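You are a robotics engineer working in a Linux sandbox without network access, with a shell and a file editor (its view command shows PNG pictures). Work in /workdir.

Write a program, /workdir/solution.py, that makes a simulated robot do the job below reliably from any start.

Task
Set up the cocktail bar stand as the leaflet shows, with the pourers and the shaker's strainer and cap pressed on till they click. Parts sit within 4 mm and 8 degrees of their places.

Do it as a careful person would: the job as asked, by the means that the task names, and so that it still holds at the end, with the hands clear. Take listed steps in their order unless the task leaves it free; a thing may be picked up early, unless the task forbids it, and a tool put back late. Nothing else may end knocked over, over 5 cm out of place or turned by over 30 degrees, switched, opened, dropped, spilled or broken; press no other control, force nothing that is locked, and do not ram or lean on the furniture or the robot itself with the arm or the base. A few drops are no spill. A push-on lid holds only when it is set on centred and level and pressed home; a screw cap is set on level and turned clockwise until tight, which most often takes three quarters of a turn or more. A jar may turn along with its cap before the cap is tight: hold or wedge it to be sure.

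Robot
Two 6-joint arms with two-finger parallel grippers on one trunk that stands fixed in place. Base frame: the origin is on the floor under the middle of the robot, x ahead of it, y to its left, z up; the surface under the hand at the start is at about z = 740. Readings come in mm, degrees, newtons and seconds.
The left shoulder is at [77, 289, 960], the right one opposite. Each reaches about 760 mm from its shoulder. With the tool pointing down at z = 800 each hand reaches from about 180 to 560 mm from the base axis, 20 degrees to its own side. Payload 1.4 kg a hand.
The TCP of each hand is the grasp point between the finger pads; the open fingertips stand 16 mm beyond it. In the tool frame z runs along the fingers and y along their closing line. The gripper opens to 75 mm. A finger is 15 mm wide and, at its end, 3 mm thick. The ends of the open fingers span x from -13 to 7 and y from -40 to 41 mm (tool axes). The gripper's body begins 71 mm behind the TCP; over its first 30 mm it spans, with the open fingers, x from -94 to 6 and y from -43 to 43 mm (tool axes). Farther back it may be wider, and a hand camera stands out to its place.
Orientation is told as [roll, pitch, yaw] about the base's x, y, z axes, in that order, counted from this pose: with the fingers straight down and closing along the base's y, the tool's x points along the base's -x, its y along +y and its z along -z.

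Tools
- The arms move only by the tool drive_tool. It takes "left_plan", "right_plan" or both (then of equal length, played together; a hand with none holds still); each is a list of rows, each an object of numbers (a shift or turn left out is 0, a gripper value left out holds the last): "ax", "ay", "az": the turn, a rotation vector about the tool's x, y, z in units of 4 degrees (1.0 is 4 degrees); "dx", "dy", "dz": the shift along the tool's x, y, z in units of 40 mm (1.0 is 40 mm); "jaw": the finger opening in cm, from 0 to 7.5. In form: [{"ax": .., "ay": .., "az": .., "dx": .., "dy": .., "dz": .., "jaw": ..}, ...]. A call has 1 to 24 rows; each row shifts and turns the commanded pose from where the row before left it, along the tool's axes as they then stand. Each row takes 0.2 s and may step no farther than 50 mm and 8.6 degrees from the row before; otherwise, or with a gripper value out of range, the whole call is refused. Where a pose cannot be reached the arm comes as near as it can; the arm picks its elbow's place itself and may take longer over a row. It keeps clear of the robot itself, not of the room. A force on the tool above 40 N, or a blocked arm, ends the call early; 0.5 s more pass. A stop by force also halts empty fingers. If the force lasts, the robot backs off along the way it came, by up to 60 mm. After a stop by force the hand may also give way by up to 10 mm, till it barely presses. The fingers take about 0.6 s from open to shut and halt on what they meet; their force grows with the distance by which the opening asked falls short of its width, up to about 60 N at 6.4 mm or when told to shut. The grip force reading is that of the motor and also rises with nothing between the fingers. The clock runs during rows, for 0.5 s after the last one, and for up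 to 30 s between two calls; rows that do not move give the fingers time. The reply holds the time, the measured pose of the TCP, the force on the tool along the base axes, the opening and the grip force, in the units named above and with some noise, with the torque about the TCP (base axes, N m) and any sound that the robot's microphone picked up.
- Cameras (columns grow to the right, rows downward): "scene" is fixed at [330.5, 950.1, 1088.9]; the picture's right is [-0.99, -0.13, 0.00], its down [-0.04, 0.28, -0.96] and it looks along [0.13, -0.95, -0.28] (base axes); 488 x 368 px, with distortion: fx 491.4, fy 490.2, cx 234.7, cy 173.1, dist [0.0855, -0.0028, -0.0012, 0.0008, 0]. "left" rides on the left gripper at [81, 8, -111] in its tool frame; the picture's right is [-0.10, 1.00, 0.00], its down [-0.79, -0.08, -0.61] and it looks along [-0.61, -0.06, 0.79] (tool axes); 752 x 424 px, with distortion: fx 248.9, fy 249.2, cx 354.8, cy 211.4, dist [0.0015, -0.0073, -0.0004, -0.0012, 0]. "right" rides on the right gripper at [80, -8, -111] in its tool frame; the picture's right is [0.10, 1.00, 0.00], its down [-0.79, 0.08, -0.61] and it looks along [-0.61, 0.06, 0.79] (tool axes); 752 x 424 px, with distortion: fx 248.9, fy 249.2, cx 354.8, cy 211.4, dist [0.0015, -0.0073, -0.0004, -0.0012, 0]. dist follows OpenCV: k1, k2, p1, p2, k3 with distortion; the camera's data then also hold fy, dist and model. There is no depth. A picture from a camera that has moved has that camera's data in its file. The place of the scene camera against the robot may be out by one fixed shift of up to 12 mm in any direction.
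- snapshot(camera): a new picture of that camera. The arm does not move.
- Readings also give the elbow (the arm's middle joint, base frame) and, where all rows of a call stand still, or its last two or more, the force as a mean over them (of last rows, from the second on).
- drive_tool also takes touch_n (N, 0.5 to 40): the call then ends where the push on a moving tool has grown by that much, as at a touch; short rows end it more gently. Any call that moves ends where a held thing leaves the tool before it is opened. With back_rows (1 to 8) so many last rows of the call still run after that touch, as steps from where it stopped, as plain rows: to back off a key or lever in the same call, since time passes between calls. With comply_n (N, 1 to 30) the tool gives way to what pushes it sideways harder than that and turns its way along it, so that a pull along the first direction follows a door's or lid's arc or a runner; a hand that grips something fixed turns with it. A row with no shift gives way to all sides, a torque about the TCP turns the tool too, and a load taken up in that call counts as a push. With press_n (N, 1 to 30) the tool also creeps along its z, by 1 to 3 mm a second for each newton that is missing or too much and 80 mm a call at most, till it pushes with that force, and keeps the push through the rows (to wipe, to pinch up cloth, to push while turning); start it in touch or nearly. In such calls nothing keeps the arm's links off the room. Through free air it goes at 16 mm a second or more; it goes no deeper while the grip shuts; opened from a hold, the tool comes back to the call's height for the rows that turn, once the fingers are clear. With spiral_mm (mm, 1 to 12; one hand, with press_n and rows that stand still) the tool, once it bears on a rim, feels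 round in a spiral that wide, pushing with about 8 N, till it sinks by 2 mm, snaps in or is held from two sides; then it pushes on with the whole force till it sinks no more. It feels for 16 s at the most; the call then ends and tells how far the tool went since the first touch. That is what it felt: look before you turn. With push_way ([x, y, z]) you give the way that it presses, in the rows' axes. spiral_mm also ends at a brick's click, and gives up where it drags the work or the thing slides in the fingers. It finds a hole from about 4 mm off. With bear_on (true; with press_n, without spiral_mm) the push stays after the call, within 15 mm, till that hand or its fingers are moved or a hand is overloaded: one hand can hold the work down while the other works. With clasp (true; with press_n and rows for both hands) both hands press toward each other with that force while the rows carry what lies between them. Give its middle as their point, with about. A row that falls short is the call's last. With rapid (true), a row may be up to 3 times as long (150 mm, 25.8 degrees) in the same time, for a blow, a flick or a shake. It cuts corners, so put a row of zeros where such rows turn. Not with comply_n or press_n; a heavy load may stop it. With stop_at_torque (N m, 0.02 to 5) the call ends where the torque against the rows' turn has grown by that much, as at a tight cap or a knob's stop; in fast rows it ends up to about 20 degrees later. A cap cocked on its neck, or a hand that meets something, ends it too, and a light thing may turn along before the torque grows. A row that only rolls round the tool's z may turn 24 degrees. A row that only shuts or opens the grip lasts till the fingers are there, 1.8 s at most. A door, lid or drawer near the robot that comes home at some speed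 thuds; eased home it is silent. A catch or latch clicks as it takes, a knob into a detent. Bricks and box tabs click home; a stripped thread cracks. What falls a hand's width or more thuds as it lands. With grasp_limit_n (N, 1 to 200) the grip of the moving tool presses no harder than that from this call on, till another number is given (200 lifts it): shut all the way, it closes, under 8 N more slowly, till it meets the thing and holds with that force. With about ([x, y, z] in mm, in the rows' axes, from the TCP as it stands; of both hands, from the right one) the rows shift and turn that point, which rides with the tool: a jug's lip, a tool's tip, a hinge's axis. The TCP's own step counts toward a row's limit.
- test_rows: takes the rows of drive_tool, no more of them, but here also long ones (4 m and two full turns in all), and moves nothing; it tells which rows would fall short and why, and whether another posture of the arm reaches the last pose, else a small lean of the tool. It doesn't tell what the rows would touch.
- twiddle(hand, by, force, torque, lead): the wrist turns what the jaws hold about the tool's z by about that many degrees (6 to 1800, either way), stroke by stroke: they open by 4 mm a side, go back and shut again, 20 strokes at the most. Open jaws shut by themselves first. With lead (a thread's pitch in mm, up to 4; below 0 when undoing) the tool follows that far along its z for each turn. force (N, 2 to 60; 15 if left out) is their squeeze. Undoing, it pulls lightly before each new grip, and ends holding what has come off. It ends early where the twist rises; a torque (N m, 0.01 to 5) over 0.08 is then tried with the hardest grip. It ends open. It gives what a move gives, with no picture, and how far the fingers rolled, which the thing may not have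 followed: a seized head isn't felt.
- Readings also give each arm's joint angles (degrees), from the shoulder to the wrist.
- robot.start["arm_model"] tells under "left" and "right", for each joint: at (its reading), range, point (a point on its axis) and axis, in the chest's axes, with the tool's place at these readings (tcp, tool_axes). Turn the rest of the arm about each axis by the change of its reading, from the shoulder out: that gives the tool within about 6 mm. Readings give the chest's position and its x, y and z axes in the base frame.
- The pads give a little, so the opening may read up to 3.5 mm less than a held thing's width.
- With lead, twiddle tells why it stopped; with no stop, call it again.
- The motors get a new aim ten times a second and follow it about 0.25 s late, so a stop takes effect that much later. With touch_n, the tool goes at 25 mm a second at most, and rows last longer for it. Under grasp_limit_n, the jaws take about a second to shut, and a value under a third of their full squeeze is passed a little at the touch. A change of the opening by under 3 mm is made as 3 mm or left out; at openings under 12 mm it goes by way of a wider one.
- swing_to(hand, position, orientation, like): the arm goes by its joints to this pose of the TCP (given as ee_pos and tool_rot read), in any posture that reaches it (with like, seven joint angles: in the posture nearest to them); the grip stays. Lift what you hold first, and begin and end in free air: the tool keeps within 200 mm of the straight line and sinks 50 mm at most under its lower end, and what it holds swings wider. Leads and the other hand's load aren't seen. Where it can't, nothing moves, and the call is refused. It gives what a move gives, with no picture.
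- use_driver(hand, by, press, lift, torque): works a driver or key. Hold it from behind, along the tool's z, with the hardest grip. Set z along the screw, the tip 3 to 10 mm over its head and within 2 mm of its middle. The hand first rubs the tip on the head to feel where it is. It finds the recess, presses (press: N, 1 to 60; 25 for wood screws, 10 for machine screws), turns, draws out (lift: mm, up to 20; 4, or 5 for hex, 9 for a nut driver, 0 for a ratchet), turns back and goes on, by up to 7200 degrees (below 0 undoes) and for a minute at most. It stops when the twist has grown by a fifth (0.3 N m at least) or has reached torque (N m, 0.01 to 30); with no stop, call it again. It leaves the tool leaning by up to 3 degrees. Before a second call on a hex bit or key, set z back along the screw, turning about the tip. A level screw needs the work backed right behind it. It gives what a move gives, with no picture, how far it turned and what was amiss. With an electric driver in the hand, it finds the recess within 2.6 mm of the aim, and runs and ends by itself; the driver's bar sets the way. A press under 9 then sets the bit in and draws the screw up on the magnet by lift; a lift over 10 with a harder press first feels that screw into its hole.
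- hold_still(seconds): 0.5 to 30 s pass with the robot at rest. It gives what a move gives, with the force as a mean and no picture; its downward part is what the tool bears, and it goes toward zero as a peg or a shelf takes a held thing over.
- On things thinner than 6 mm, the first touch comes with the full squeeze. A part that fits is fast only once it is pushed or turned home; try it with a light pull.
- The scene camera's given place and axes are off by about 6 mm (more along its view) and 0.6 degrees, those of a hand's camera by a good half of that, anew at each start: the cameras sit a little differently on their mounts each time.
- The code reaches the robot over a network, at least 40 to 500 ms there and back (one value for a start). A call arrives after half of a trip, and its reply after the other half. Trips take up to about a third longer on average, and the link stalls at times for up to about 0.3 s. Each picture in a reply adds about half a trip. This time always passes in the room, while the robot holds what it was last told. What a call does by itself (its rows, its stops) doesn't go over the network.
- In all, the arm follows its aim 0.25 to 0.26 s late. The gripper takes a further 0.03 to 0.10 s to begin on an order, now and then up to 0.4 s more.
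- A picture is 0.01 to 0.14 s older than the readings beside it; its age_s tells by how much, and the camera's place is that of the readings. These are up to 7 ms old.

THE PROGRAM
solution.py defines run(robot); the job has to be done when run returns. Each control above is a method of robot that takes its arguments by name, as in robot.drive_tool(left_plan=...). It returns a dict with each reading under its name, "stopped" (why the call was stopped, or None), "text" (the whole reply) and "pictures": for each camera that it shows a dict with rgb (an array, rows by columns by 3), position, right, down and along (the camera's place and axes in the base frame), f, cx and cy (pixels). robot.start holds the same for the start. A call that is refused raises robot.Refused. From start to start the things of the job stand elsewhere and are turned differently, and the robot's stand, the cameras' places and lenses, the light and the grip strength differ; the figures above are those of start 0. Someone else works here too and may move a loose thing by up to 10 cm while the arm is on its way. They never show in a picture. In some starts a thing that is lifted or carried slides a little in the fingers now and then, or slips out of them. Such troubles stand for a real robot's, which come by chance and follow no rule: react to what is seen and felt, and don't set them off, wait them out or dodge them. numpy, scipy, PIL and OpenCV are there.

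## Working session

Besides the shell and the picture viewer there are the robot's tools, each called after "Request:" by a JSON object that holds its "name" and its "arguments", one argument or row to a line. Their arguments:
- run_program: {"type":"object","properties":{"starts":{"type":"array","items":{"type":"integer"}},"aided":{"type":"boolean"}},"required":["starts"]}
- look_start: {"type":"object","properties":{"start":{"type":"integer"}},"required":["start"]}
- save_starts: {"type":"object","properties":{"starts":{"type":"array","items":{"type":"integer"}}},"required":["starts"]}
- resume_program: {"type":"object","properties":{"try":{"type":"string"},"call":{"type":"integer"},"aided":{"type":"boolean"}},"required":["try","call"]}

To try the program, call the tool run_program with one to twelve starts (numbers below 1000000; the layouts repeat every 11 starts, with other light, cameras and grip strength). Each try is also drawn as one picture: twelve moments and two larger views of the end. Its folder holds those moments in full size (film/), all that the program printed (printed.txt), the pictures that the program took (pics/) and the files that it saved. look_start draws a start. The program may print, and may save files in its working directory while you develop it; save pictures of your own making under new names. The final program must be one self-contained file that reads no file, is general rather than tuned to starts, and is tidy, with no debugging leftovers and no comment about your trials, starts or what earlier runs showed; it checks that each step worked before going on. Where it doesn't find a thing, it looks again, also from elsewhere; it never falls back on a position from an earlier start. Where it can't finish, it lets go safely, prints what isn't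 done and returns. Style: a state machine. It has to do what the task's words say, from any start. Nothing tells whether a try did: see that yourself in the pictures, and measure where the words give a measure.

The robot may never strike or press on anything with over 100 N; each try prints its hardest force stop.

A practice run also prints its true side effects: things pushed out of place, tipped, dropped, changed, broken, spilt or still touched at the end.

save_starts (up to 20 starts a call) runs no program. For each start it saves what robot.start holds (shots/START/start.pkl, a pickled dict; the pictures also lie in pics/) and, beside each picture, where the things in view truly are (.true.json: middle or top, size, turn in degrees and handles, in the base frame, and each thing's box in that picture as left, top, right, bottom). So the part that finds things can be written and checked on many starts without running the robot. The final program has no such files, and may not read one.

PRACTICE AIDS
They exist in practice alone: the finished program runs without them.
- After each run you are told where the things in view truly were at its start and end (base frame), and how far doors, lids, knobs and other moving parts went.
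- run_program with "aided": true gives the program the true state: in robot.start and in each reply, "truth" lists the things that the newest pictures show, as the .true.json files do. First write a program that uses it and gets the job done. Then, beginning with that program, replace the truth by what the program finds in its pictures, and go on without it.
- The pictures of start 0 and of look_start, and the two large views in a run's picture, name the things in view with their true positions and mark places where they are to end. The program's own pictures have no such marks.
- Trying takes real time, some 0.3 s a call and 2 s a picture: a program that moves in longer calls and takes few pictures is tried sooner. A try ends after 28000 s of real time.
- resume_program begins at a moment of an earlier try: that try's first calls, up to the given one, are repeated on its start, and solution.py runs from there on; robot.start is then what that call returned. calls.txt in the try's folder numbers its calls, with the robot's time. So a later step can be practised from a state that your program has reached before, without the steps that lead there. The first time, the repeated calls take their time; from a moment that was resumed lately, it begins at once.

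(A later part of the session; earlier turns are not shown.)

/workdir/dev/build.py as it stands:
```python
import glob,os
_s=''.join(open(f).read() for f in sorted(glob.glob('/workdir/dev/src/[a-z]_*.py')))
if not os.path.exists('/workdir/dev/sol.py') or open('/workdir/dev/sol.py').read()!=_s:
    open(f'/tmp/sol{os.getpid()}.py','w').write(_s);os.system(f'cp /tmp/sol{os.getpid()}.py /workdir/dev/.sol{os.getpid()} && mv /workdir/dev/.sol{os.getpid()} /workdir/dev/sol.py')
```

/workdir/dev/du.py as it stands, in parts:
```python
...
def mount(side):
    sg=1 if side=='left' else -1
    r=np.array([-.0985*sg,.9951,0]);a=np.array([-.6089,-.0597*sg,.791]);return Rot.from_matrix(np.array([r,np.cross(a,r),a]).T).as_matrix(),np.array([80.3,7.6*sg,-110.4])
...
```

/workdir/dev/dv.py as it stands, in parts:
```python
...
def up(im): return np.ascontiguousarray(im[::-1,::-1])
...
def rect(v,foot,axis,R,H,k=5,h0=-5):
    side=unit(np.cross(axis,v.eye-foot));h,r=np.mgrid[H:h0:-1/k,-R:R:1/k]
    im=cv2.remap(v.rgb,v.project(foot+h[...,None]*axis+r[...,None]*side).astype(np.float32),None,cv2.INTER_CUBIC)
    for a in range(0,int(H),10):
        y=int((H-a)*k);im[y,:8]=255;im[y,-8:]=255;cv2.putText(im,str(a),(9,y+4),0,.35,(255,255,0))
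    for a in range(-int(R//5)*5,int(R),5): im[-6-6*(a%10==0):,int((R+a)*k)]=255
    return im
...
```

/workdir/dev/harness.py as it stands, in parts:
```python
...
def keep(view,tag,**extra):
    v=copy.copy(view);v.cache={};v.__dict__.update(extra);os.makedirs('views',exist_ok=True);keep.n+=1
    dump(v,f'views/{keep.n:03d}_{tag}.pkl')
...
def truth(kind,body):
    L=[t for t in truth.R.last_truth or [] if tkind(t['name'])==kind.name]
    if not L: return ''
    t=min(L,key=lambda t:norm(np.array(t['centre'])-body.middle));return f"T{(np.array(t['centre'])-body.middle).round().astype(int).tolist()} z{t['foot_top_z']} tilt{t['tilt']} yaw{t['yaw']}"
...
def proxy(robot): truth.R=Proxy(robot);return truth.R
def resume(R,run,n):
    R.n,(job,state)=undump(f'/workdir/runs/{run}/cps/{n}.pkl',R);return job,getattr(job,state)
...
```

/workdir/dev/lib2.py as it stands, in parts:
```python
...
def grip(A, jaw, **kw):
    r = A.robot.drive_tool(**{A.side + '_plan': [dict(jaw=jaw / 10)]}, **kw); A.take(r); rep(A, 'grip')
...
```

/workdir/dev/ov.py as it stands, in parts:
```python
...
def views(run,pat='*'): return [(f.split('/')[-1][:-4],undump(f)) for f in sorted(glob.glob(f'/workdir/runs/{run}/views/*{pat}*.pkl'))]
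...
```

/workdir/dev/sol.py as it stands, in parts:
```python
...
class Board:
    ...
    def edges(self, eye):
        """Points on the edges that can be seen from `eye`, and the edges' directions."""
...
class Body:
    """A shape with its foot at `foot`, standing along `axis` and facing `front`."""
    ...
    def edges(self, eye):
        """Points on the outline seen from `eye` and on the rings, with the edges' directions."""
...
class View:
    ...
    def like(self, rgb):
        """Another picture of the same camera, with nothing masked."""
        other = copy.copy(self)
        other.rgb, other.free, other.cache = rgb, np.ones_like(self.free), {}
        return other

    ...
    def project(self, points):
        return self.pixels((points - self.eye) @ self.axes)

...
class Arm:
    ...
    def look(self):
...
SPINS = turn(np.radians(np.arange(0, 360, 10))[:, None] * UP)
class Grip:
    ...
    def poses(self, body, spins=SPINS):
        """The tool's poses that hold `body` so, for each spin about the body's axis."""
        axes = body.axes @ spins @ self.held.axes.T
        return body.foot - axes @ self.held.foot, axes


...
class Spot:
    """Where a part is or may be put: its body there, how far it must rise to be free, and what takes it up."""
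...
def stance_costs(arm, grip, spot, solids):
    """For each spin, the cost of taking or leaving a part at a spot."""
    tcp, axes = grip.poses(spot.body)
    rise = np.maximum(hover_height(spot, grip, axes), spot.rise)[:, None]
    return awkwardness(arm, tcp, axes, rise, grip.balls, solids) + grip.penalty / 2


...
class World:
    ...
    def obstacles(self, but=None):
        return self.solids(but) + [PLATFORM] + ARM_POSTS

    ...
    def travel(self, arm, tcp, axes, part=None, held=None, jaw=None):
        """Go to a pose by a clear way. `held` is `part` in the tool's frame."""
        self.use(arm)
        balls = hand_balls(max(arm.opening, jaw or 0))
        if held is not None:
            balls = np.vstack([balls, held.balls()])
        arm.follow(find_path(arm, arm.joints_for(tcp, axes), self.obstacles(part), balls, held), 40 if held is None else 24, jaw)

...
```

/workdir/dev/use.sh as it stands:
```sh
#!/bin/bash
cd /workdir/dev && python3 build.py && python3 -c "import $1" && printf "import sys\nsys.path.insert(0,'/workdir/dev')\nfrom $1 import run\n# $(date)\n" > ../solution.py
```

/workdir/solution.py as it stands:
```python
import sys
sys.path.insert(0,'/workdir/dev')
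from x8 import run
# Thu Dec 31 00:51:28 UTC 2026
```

View /workdir/v/a.jpg

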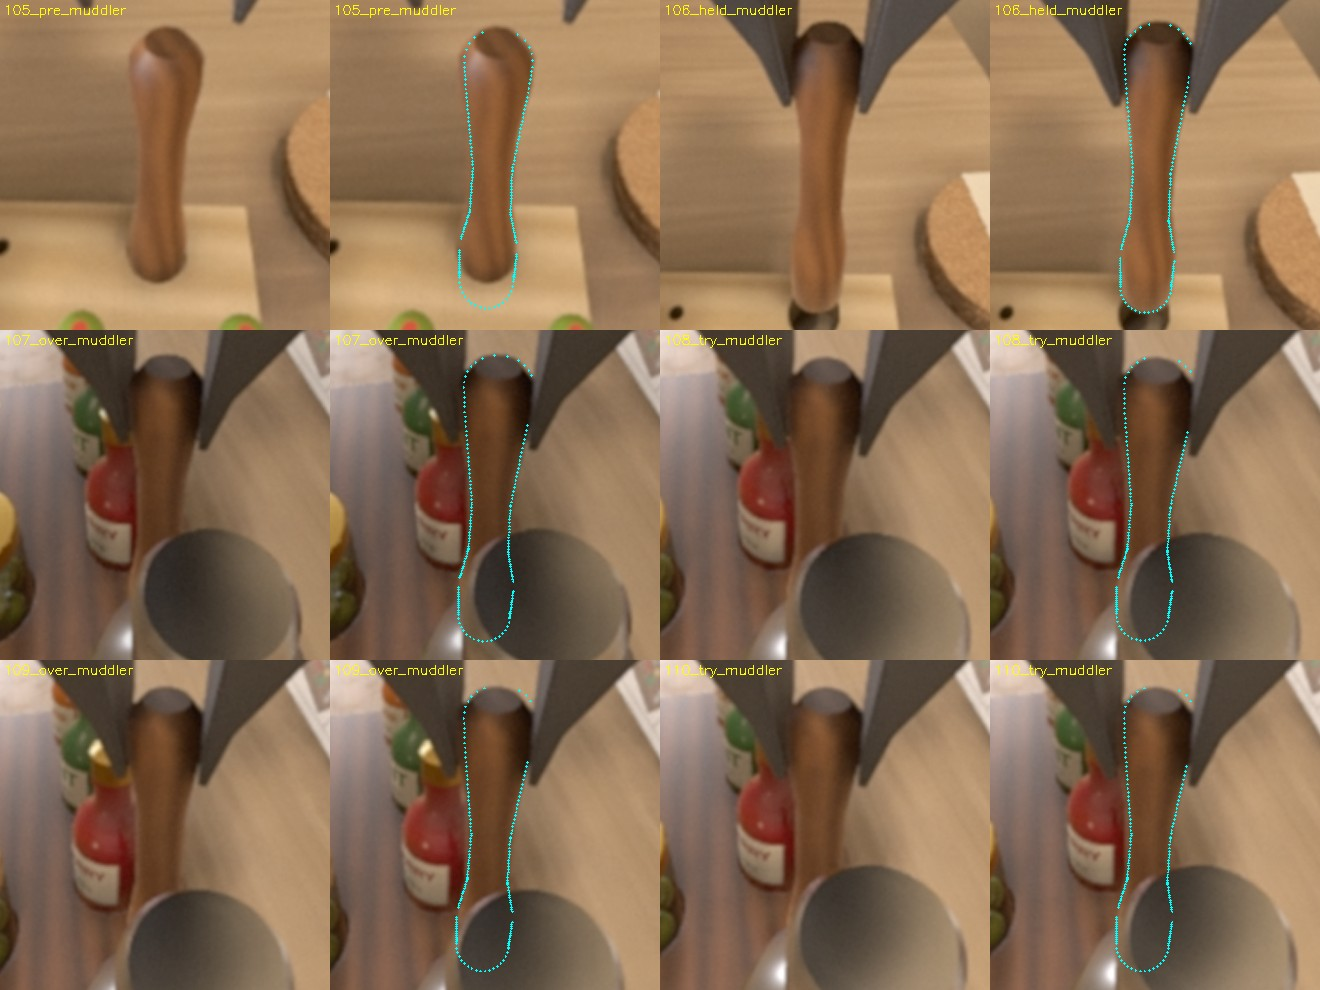

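```bash
cd /workdir/dev; cat > x9.py <<'E'
from harness import *
def run(robot):
    R=proxy(robot);job,state=resume(R,'024_start1',441 if R.clock<700 else 582);arm=job.arm;W=job.world;held=job.grip.held
    s=W.stand.origin
    for x,y,z in [(330,-330,760),(330,-330,790),(330,-330,850),(310,-200,770),(s[0]-110,-60,800),(s[0]-60,-75,800),(s[0]-60,-75,840),(s[0]-40,-78,780),(s[0]-50,85,790),(s[0]-40,85,780),(s[0]-50,140,810),(s[0]-50,140,850)]:
        b=Body(held.shape,[x,y,z]);c=stance_costs(arm,job.grip,Spot(b,10),W.obstacles(job.part))
        if not np.isfinite(c.min()): print('skip',x,y,z);continue
        tcp,axes=job.grip.poses(b,SPINS[c.argmin()])
        try: W.travel(arm,tcp,axes,job.part,held)
        except Trouble as e: print(e);continue
        v=arm.look();keep(v,'tip',held=held,mount=arm.calibration.mount[arm.side]);print(x,y,z,truth(job.part.kind,b))
E
./use.sh x9
```

```text
(no output)
```

Request:
{"name": "resume_program", "arguments": {
  "try": "024_start1",
  "call": 582,
  "aided": true
}}

```text
start 1: the program ran to its end; ended at 867 s after 37 calls; force stops 2, the hardest at 58 N; side effects: none; picture: runs/032_start1/film.png
truly, at the start (base frame, mm): orange bitters bottle middle [596.0, 350.0, 787.0], turned -60.0 degrees; green bitters bottle middle [374.0, 217.0, 787.0], turned 161.0 degrees; red bitters bottle middle [352.0, 320.0, 787.0], turned 128.0 degrees; olive pick middle [455.0, -387.0, 789.0], turned -94.0 degrees; olive pick middle [451.0, -431.0, 789.0], turned -94.0 degrees; olive pick middle [521.0, -240.0, 789.0], turned -95.0 degrees; olive pick middle [515.0, -285.0, 789.0], turned -94.0 degrees; steel stirrer middle [514.0, -347.0, 819.0], turned -94.0 degrees; wooden muddler middle [506.0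, -414.0, 815.0], turned -94.0 degrees; olive jar middle [516.0, 254.0, 774.0], turned 45.0 degrees; steel jigger middle [330.0, 135.0, 765.0], turned 160.0 degrees; shaker tin middle [267.0, -246.0, 790.0], turned -172.0 degrees; brass pourer middle [578.0, -320.0, 750.0], turned 100.0 degrees; brass pourer middle [335.0, -60.0, 750.0], turned -72.0 degrees; brass pourer middle [400.0, -304.0, 750.0], turned -77.0 degrees; shaker strainer middle [233.0, -419.0, 762.0], turned 171.0 degrees
truly, at the end (base frame, mm): orange bitters bottle middle [484.0, 123.0, 803.0], turned -89.0 degrees; green bitters bottle middle [485.0, 59.0, 803.0], turned -86.0 degrees; red bitters bottle middle [484.0, -6.0, 803.0], turned -76.0 degrees; olive pick middle [468.0, -445.0, 789.0], turned -111.0 degrees; olive pick middle [463.0, -488.0, 789.0], turned -99.0 degrees; olive pick middle [534.0, -299.0, 789.0], turned -97.0 degrees; olive pick middle [528.0, -347.0, 789.0], turned -96.0 degrees; steel stirrer middle [525.0, -411.0, 818.0], turned -98.0 degrees; wooden muddler middle [515.0, -472.0, 815.0], turned -90.0 degrees; olive jar middle [410.0, -24.0, 792.0], turned 44.0 degrees; steel jigger middle [330.0, 135.0, 765.0], turned 160.0 degrees; shaker tin middle [618.0, -182.0, 766.0], turned 158.0 degrees; brass pourer middle [562.0, -12.0, 750.0], turned -145.0 degrees; brass pourer middle [291.0, -1.0, 750.0], turned -156.0 degrees; brass pourer middle [484.0, -6.0, 861.0], turned -77.0 degrees; shaker strainer middle [256.0, -431.0, 762.0], turned 160.0 degrees
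, the hardest at 58 N'}
330 -330 760 T[125, -57, -16] z[744.0, 835.0] tilt2 yaw-94.0
   ! call 585 drive_tool {'stops so far': '3, the hardest at 58 N'}
   ! call 586 drive_tool {'stops so far': '3, the hardest at 58 N'}
330 -330 790 T[125, -57, -46] z[744.0, 835.0] tilt2 yaw-94.0
   ! call 588 drive_tool {'stops so far': '3, the hardest at 58 N'}
   ! call 589 drive_tool {'stops so far': '3, the hardest at 58 N'}
330 -330 850 T[125, -57, -106] z[744.0, 835.0] tilt2 yaw-94.0
   ! call 591 drive_tool {'stops so far': '3, the hardest at 58 N'}
   ! call 592 drive_tool {'stops so far': '3, the hardest at 58 N'}
310 -200 770 T[211, -40, -26] z[744.0, 835.0] tilt2 yaw-95.0
   ! call 594 drive_tool {'stops so far': '3, the hardest at 58 N'}
   ! call 595 drive_tool {'stops so far': '3, the hardest at 58 N'}
330.6638417769286 -60 800 T[190, -180, -56] z[744.0, 835.0] tilt2 yaw-95.0
   ! call 597 drive_tool {'stops so far': '3, the hardest at 58 N'}
   ! call 598 drive_tool {'stops so far': '3, the hardest at 58 N'}
380.6638417769286 -75 800 T[140, -165, -56] z[744.0, 835.0] tilt3 yaw-94.0
   ! call 600 drive_tool {'stops so far': '3, the hardest at 58 N'}
   ! call 601 drive_tool {'stops so far': '3, the hardest at 58 N'}
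380.6638417769286 -75 840 T[140, -165, -96] z[744.0, 835.0] tilt3 yaw-94.0
   ! call 603 drive_tool {'stops so far': '3, the hardest at 58 N'}
   ! call 604 drive_tool {'stops so far': '3, the hardest at 58 N'}
400.6638417769286 -78 780 T[120, -162, -36] z[744.0, 835.0] tilt3 yaw-94.0
   ! call 606 drive_tool {'stops so far': '3, the hardest at 58 N'}
   ! call 607 drive_tool {'stops so far': '3, the hardest at 58 N'}
   ! call 608 drive_tool {'stops so far': '3, the hardest at 58 N'}
390.6638417769286 85 790 T[143, -384, -46] z[743.0, 836.0] tilt5 yaw-97.0
   ! call 610 drive_tool {'stops so far': '3, the hardest at 58 N'}
   ! call 611 drive_tool {'stops so far': '3, the hardest at 58 N'}
400.6638417769286 85 780 T[133, -384, -36] z[743.0, 836.0] tilt5 yaw-97.0
   ! call 613 drive_tool {'stops so far': '3, the hardest at 58 N'}
   ! call 614 drive_tool {'stops so far': '3, the hardest at 58 N'}
   ! call 615 drive_tool {'stops so far': '3, the hardest at 58 N'}
390.6638417769286 140 810 T[143, -439, -66] z[743.0, 836.0] tilt5 yaw-97.0
   ! call 617 drive_tool {'stops so far': '3, the hardest at 58 N'}
   ! call 618 drive_tool {'stops so far': '3, the hardest at 58 N'}
390.6638417769286 140 850 T[143, -439, -106] z[743.0, 836.0] tilt5 yaw-97.0
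```

Request:
{"name": "resume_program", "arguments": {
  "try": "024_start1",
  "call": 441,
  "aided": true
}}

```text
start 1: the program ran to its end; ended at 661 s after 20 calls; force stops 0; side effects: bar stirrer is still touched; picture: runs/033_start1/film.png
truly, at the start (base frame, mm): orange bitters bottle middle [596.0, 350.0, 787.0], turned -60.0 degrees; green bitters bottle middle [374.0, 217.0, 787.0], turned 161.0 degrees; red bitters bottle middle [352.0, 320.0, 787.0], turned 128.0 degrees; olive pick middle [455.0, -387.0, 789.0], turned -94.0 degrees; olive pick middle [451.0, -431.0, 789.0], turned -94.0 degrees; olive pick middle [521.0, -240.0, 789.0], turned -95.0 degrees; olive pick middle [515.0, -285.0, 789.0], turned -94.0 degrees; steel stirrer middle [514.0, -347.0, 819.0], turned -94.0 degrees; wooden muddler middle [506.0, -414.0, 815.0], turned -94.0 degrees; olive jar middle [516.0, 254.0, 774.0], turned 45.0 degrees; steel jigger middle [330.0, 135.0, 765.0], turned 160.0 degrees; shaker tin middle [267.0, -246.0, 790.0], turned -172.0 degrees; brass pourer middle [578.0, -320.0, 750.0], turned 100.0 degrees; brass pourer middle [335.0, -60.0, 750.0], turned -72.0 degrees; brass pourer middle [400.0, -304.0, 750.0], turned -77.0 degrees; shaker strainer middle [233.0, -419.0, 762.0], turned 171.0 degrees
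truly, at the end (base frame, mm): orange bitters bottle middle [484.0, 123.0, 803.0], turned -89.0 degrees; green bitters bottle middle [484.0, 59.0, 803.0], turned -86.0 degrees; red bitters bottle middle [485.0, -6.0, 803.0], turned -83.0 degrees; olive pick middle [521.0, -240.0, 789.0], turned -95.0 degrees; olive pick middle [515.0, -285.0, 789.0], turned -94.0 degrees; steel stirrer middle [413.0, 94.0, 860.0], turned -31.0 degrees; wooden muddler middle [506.0, -414.0, 815.0], turned -94.0 degrees; olive jar middle [410.0, -24.0, 792.0], turned 44.0 degrees; steel jigger middle [407.0, -126.0, 785.0], turned 118.0 degrees; shaker tin middle [572.0, 15.0, 781.0], turned -104.0 degrees; brass pourer middle [484.0, 59.0, 862.0], turned 147.0 degrees; brass pourer middle [291.0, -1.0, 750.0], turned -156.0 degrees; brass pourer middle [485.0, -6.0, 861.0], turned -87.0 degrees; shaker strainer middle [476.0, -122.0, 794.0], turned 170.0 degrees; shaker cap middle [476.0, -122.0, 817.0], turned -60.0 degrees; bar stand middle [449.0, 0.0, 756.0], turned -90.0 degrees
330 -330 760 T[19, 0, 6] z[766.0, 915.0] tilt1 yaw-91.0
330 -330 790 T[21, 0, 6] z[796.0, 945.0] tilt0 yaw-91.0
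330 -330 850 T[19, 2, 2] z[852.0, 1002.0] tilt2 yaw-91.0
310 -200 770 T[15, 7, 0] z[771.0, 920.0] tilt2 yaw-60.0
330.6638417769286 -60 800 T[15, 4, 2] z[803.0, 952.0] tilt2 yaw-41.0
380.6638417769286 -75 800 T[12, 8, 2] z[801.0, 951.0] tilt1 yaw-51.0
380.6638417769286 -75 840 T[15, 5, 2] z[842.0, 992.0] tilt1 yaw-51.0
400.6638417769286 -78 780 T[13, 7, 2] z[782.0, 931.0] tilt2 yaw-50.0
390.6638417769286 85 790 T[6, 6, 0] z[791.0, 940.0] tilt2 yaw-30.0
400.6638417769286 85 780 T[12, 9, 6] z[785.0, 935.0] tilt1 yaw-31.0
skip 390.6638417769286 140 810
skip 390.6638417769286 140 850
```

```bash
cd /workdir/dev; cat > t.py <<'E'
from ov import *
rows=[]
for run in ('032_start1','033_start1'):
    ims=[]
    for name,v in views(run,'tip'):
        w=v.like(v.rgb);w.eye,w.axes=v.mount;c=w.project(v.held.at(8.));k=7;W_,H=16,44
        M=np.array([[k,0,-k*(c[0]-W_/2)],[0,k,-k*(c[1]-H/2)]]);im=cv2.warpAffine(((v.rgb/255.)**.6*255).astype(np.uint8),M,(W_*k,H*k),flags=cv2.INTER_CUBIC)
        u=w.project(v.held.foot)*k+M[:,2];im[int(u[1]),:6]=255;im[:,0]=0
        ims.append(up(im))
    rows.append(np.hstack(ims))
    v=views(run,'tip')[2][1];w=v.like(v.rgb);w.eye,w.axes=v.mount
ims=[]
for run in ('032_start1','033_start1'):
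    v=views(run,'tip')[2][1];w=v.like(v.rgb);w.eye,w.axes=v.mount;c=w.project(v.held.at(v.held.shape.length-10));k=5.6;r=30
    M=np.array([[k,0,-k*(c[0]-r)],[0,k,-k*(c[1]-r)]]);im=cv2.warpAffine(((v.rgb/255.)**.6*255).astype(np.uint8),M,(336,336),flags=cv2.INTER_CUBIC);ims.append(up(im.copy()))
    for u in w.project(v.held.edges(w.eye)[0])*k+M[:,2]: cv2.circle(im,tuple(u.round().astype(int).tolist()),1,(0,255,255),-1)
    ims.append(up(im))
rows.append(np.hstack(ims));n=max(r.shape[1] for r in rows)
jpg(np.vstack([np.pad(r,((0,0),(0,n-r.shape[1]),(0,0))) for r in rows]))
E
python3 t.py
```

```text
(no output)
```

View /workdir/v/a.jpg

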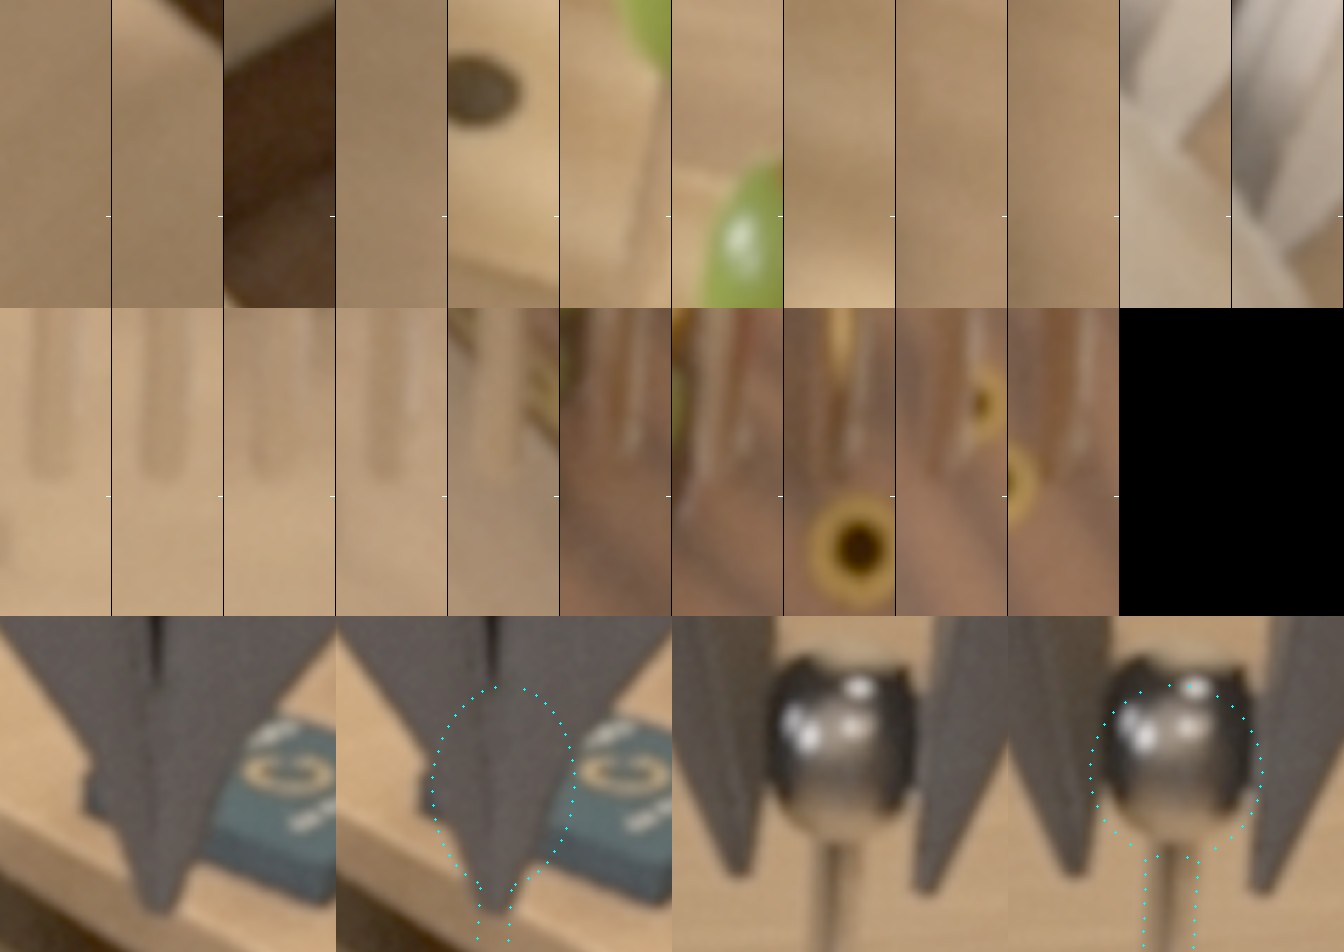

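```bash
cd /workdir/dev; cat > t.py <<'E'
from ov import *
ims=[]
L=views('033_start1','tip')[:7]+views('024_start1','over_stirrer')[:2]
for name,v in L:
    w=v.like(((v.rgb/255.)**.6*255).astype(np.uint8));w.eye,w.axes=v.mount;ims.append(rect(w,v.held.foot,v.held.axis,12,160,k=5,h0=-12))
L=views('024_start1','_pick')
for name,v in [L[1],L[2],L[13]]:
    w=v.like(((v.rgb/255.)**.6*255).astype(np.uint8));w.eye,w.axes=v.mount;ims.append(rect(w,v.held.foot,v.held.axis,10,160,k=5,h0=-12))
jpg(np.hstack(ims))
E
python3 t.py
```

```text
(no output)
```

View /workdir/v/a.jpg

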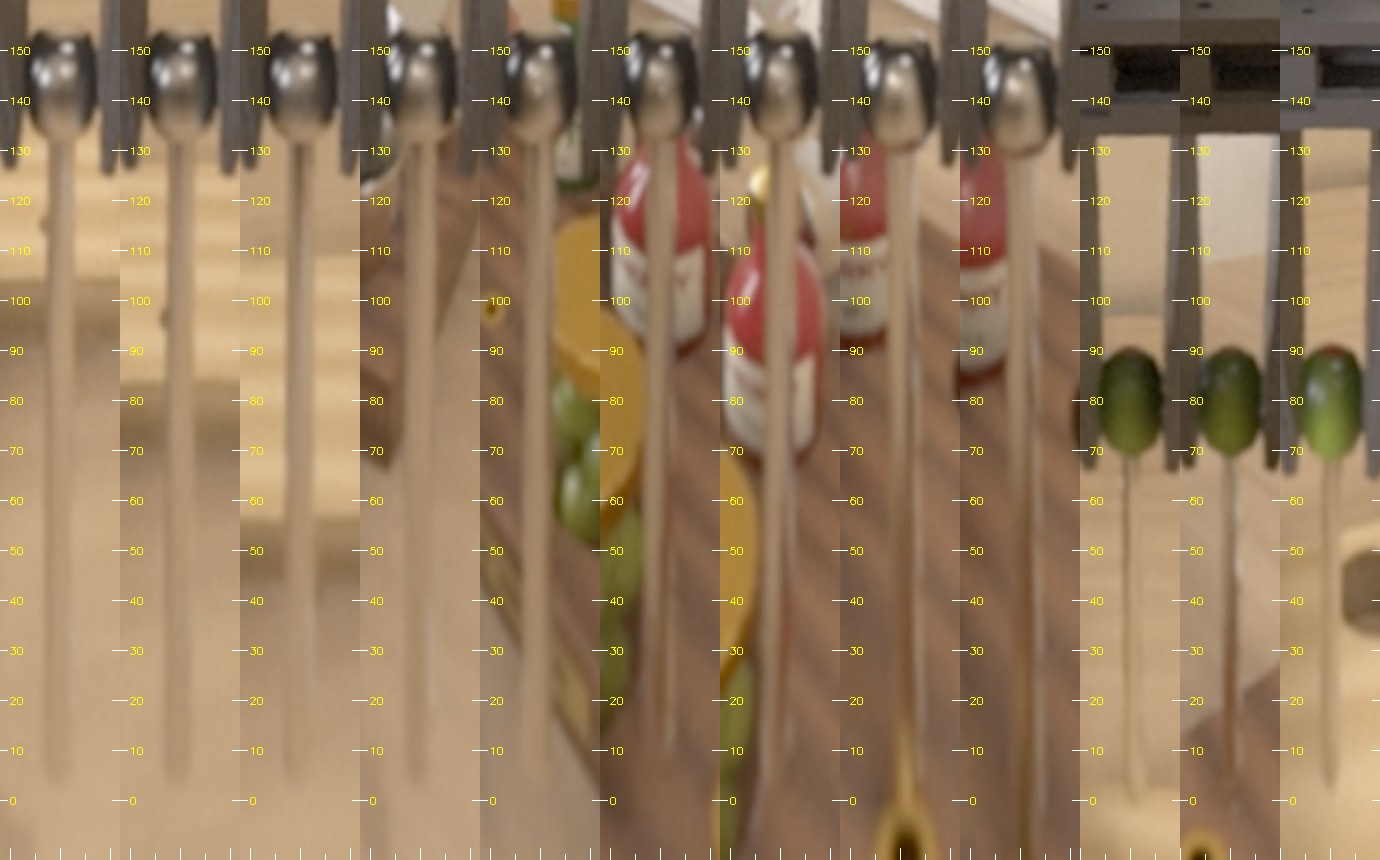

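```bash
cd /workdir; ls; ls dev dev/src; wc -l dev/src/*.py; ls runs | tail -15
```

```text
dev
pics
runs
shots
solution.py
start0
v
dev:
__pycache__
ba.py
ba_007_start4.pkl
build.py
cal.pkl
crop.py
du.py
dv.py
e1.py
e2.py
e3.py
e4.py
e5.py
e6.py
fitarm.py
fitstand.py
harness.py
kin0.py
lib0.py
lib1.py
lib2.py
m.py
mkcal.py
mont.py
ov.py
pl.py
pool.py
pool2.py
sn.py
sol.py
src
st_007_start4.pkl
sw.py
t.py
tr.py
truecam.py
use.sh
x1.py
x2.py
x3.py
x4.py
x5.py
x6.py
x7.py
x8.py
x9.py

dev/src:
a_kin.py
b_shapes.py
c_view.py
d_calib.py
e_find.py
f_move.py
g_room.py
h_plan.py
i_world.py
j_handle.py
k_job.py
l_machine.py
  116 dev/src/a_kin.py
  290 dev/src/b_shapes.py
  163 dev/src/c_view.py
  164 dev/src/d_calib.py
  182 dev/src/e_find.py
  180 dev/src/f_move.py
   64 dev/src/g_room.py
  129 dev/src/h_plan.py
  170 dev/src/i_world.py
   83 dev/src/j_handle.py
   63 dev/src/k_job.py
  178 dev/src/l_machine.py
 1782 total
019_start4
020_start4
021_start4
022_start4
023_start4
024_start1
025_start1
026_start1
027_start1
028_start1
029_start1
030_start1
031_start1
032_start1
033_start1
```

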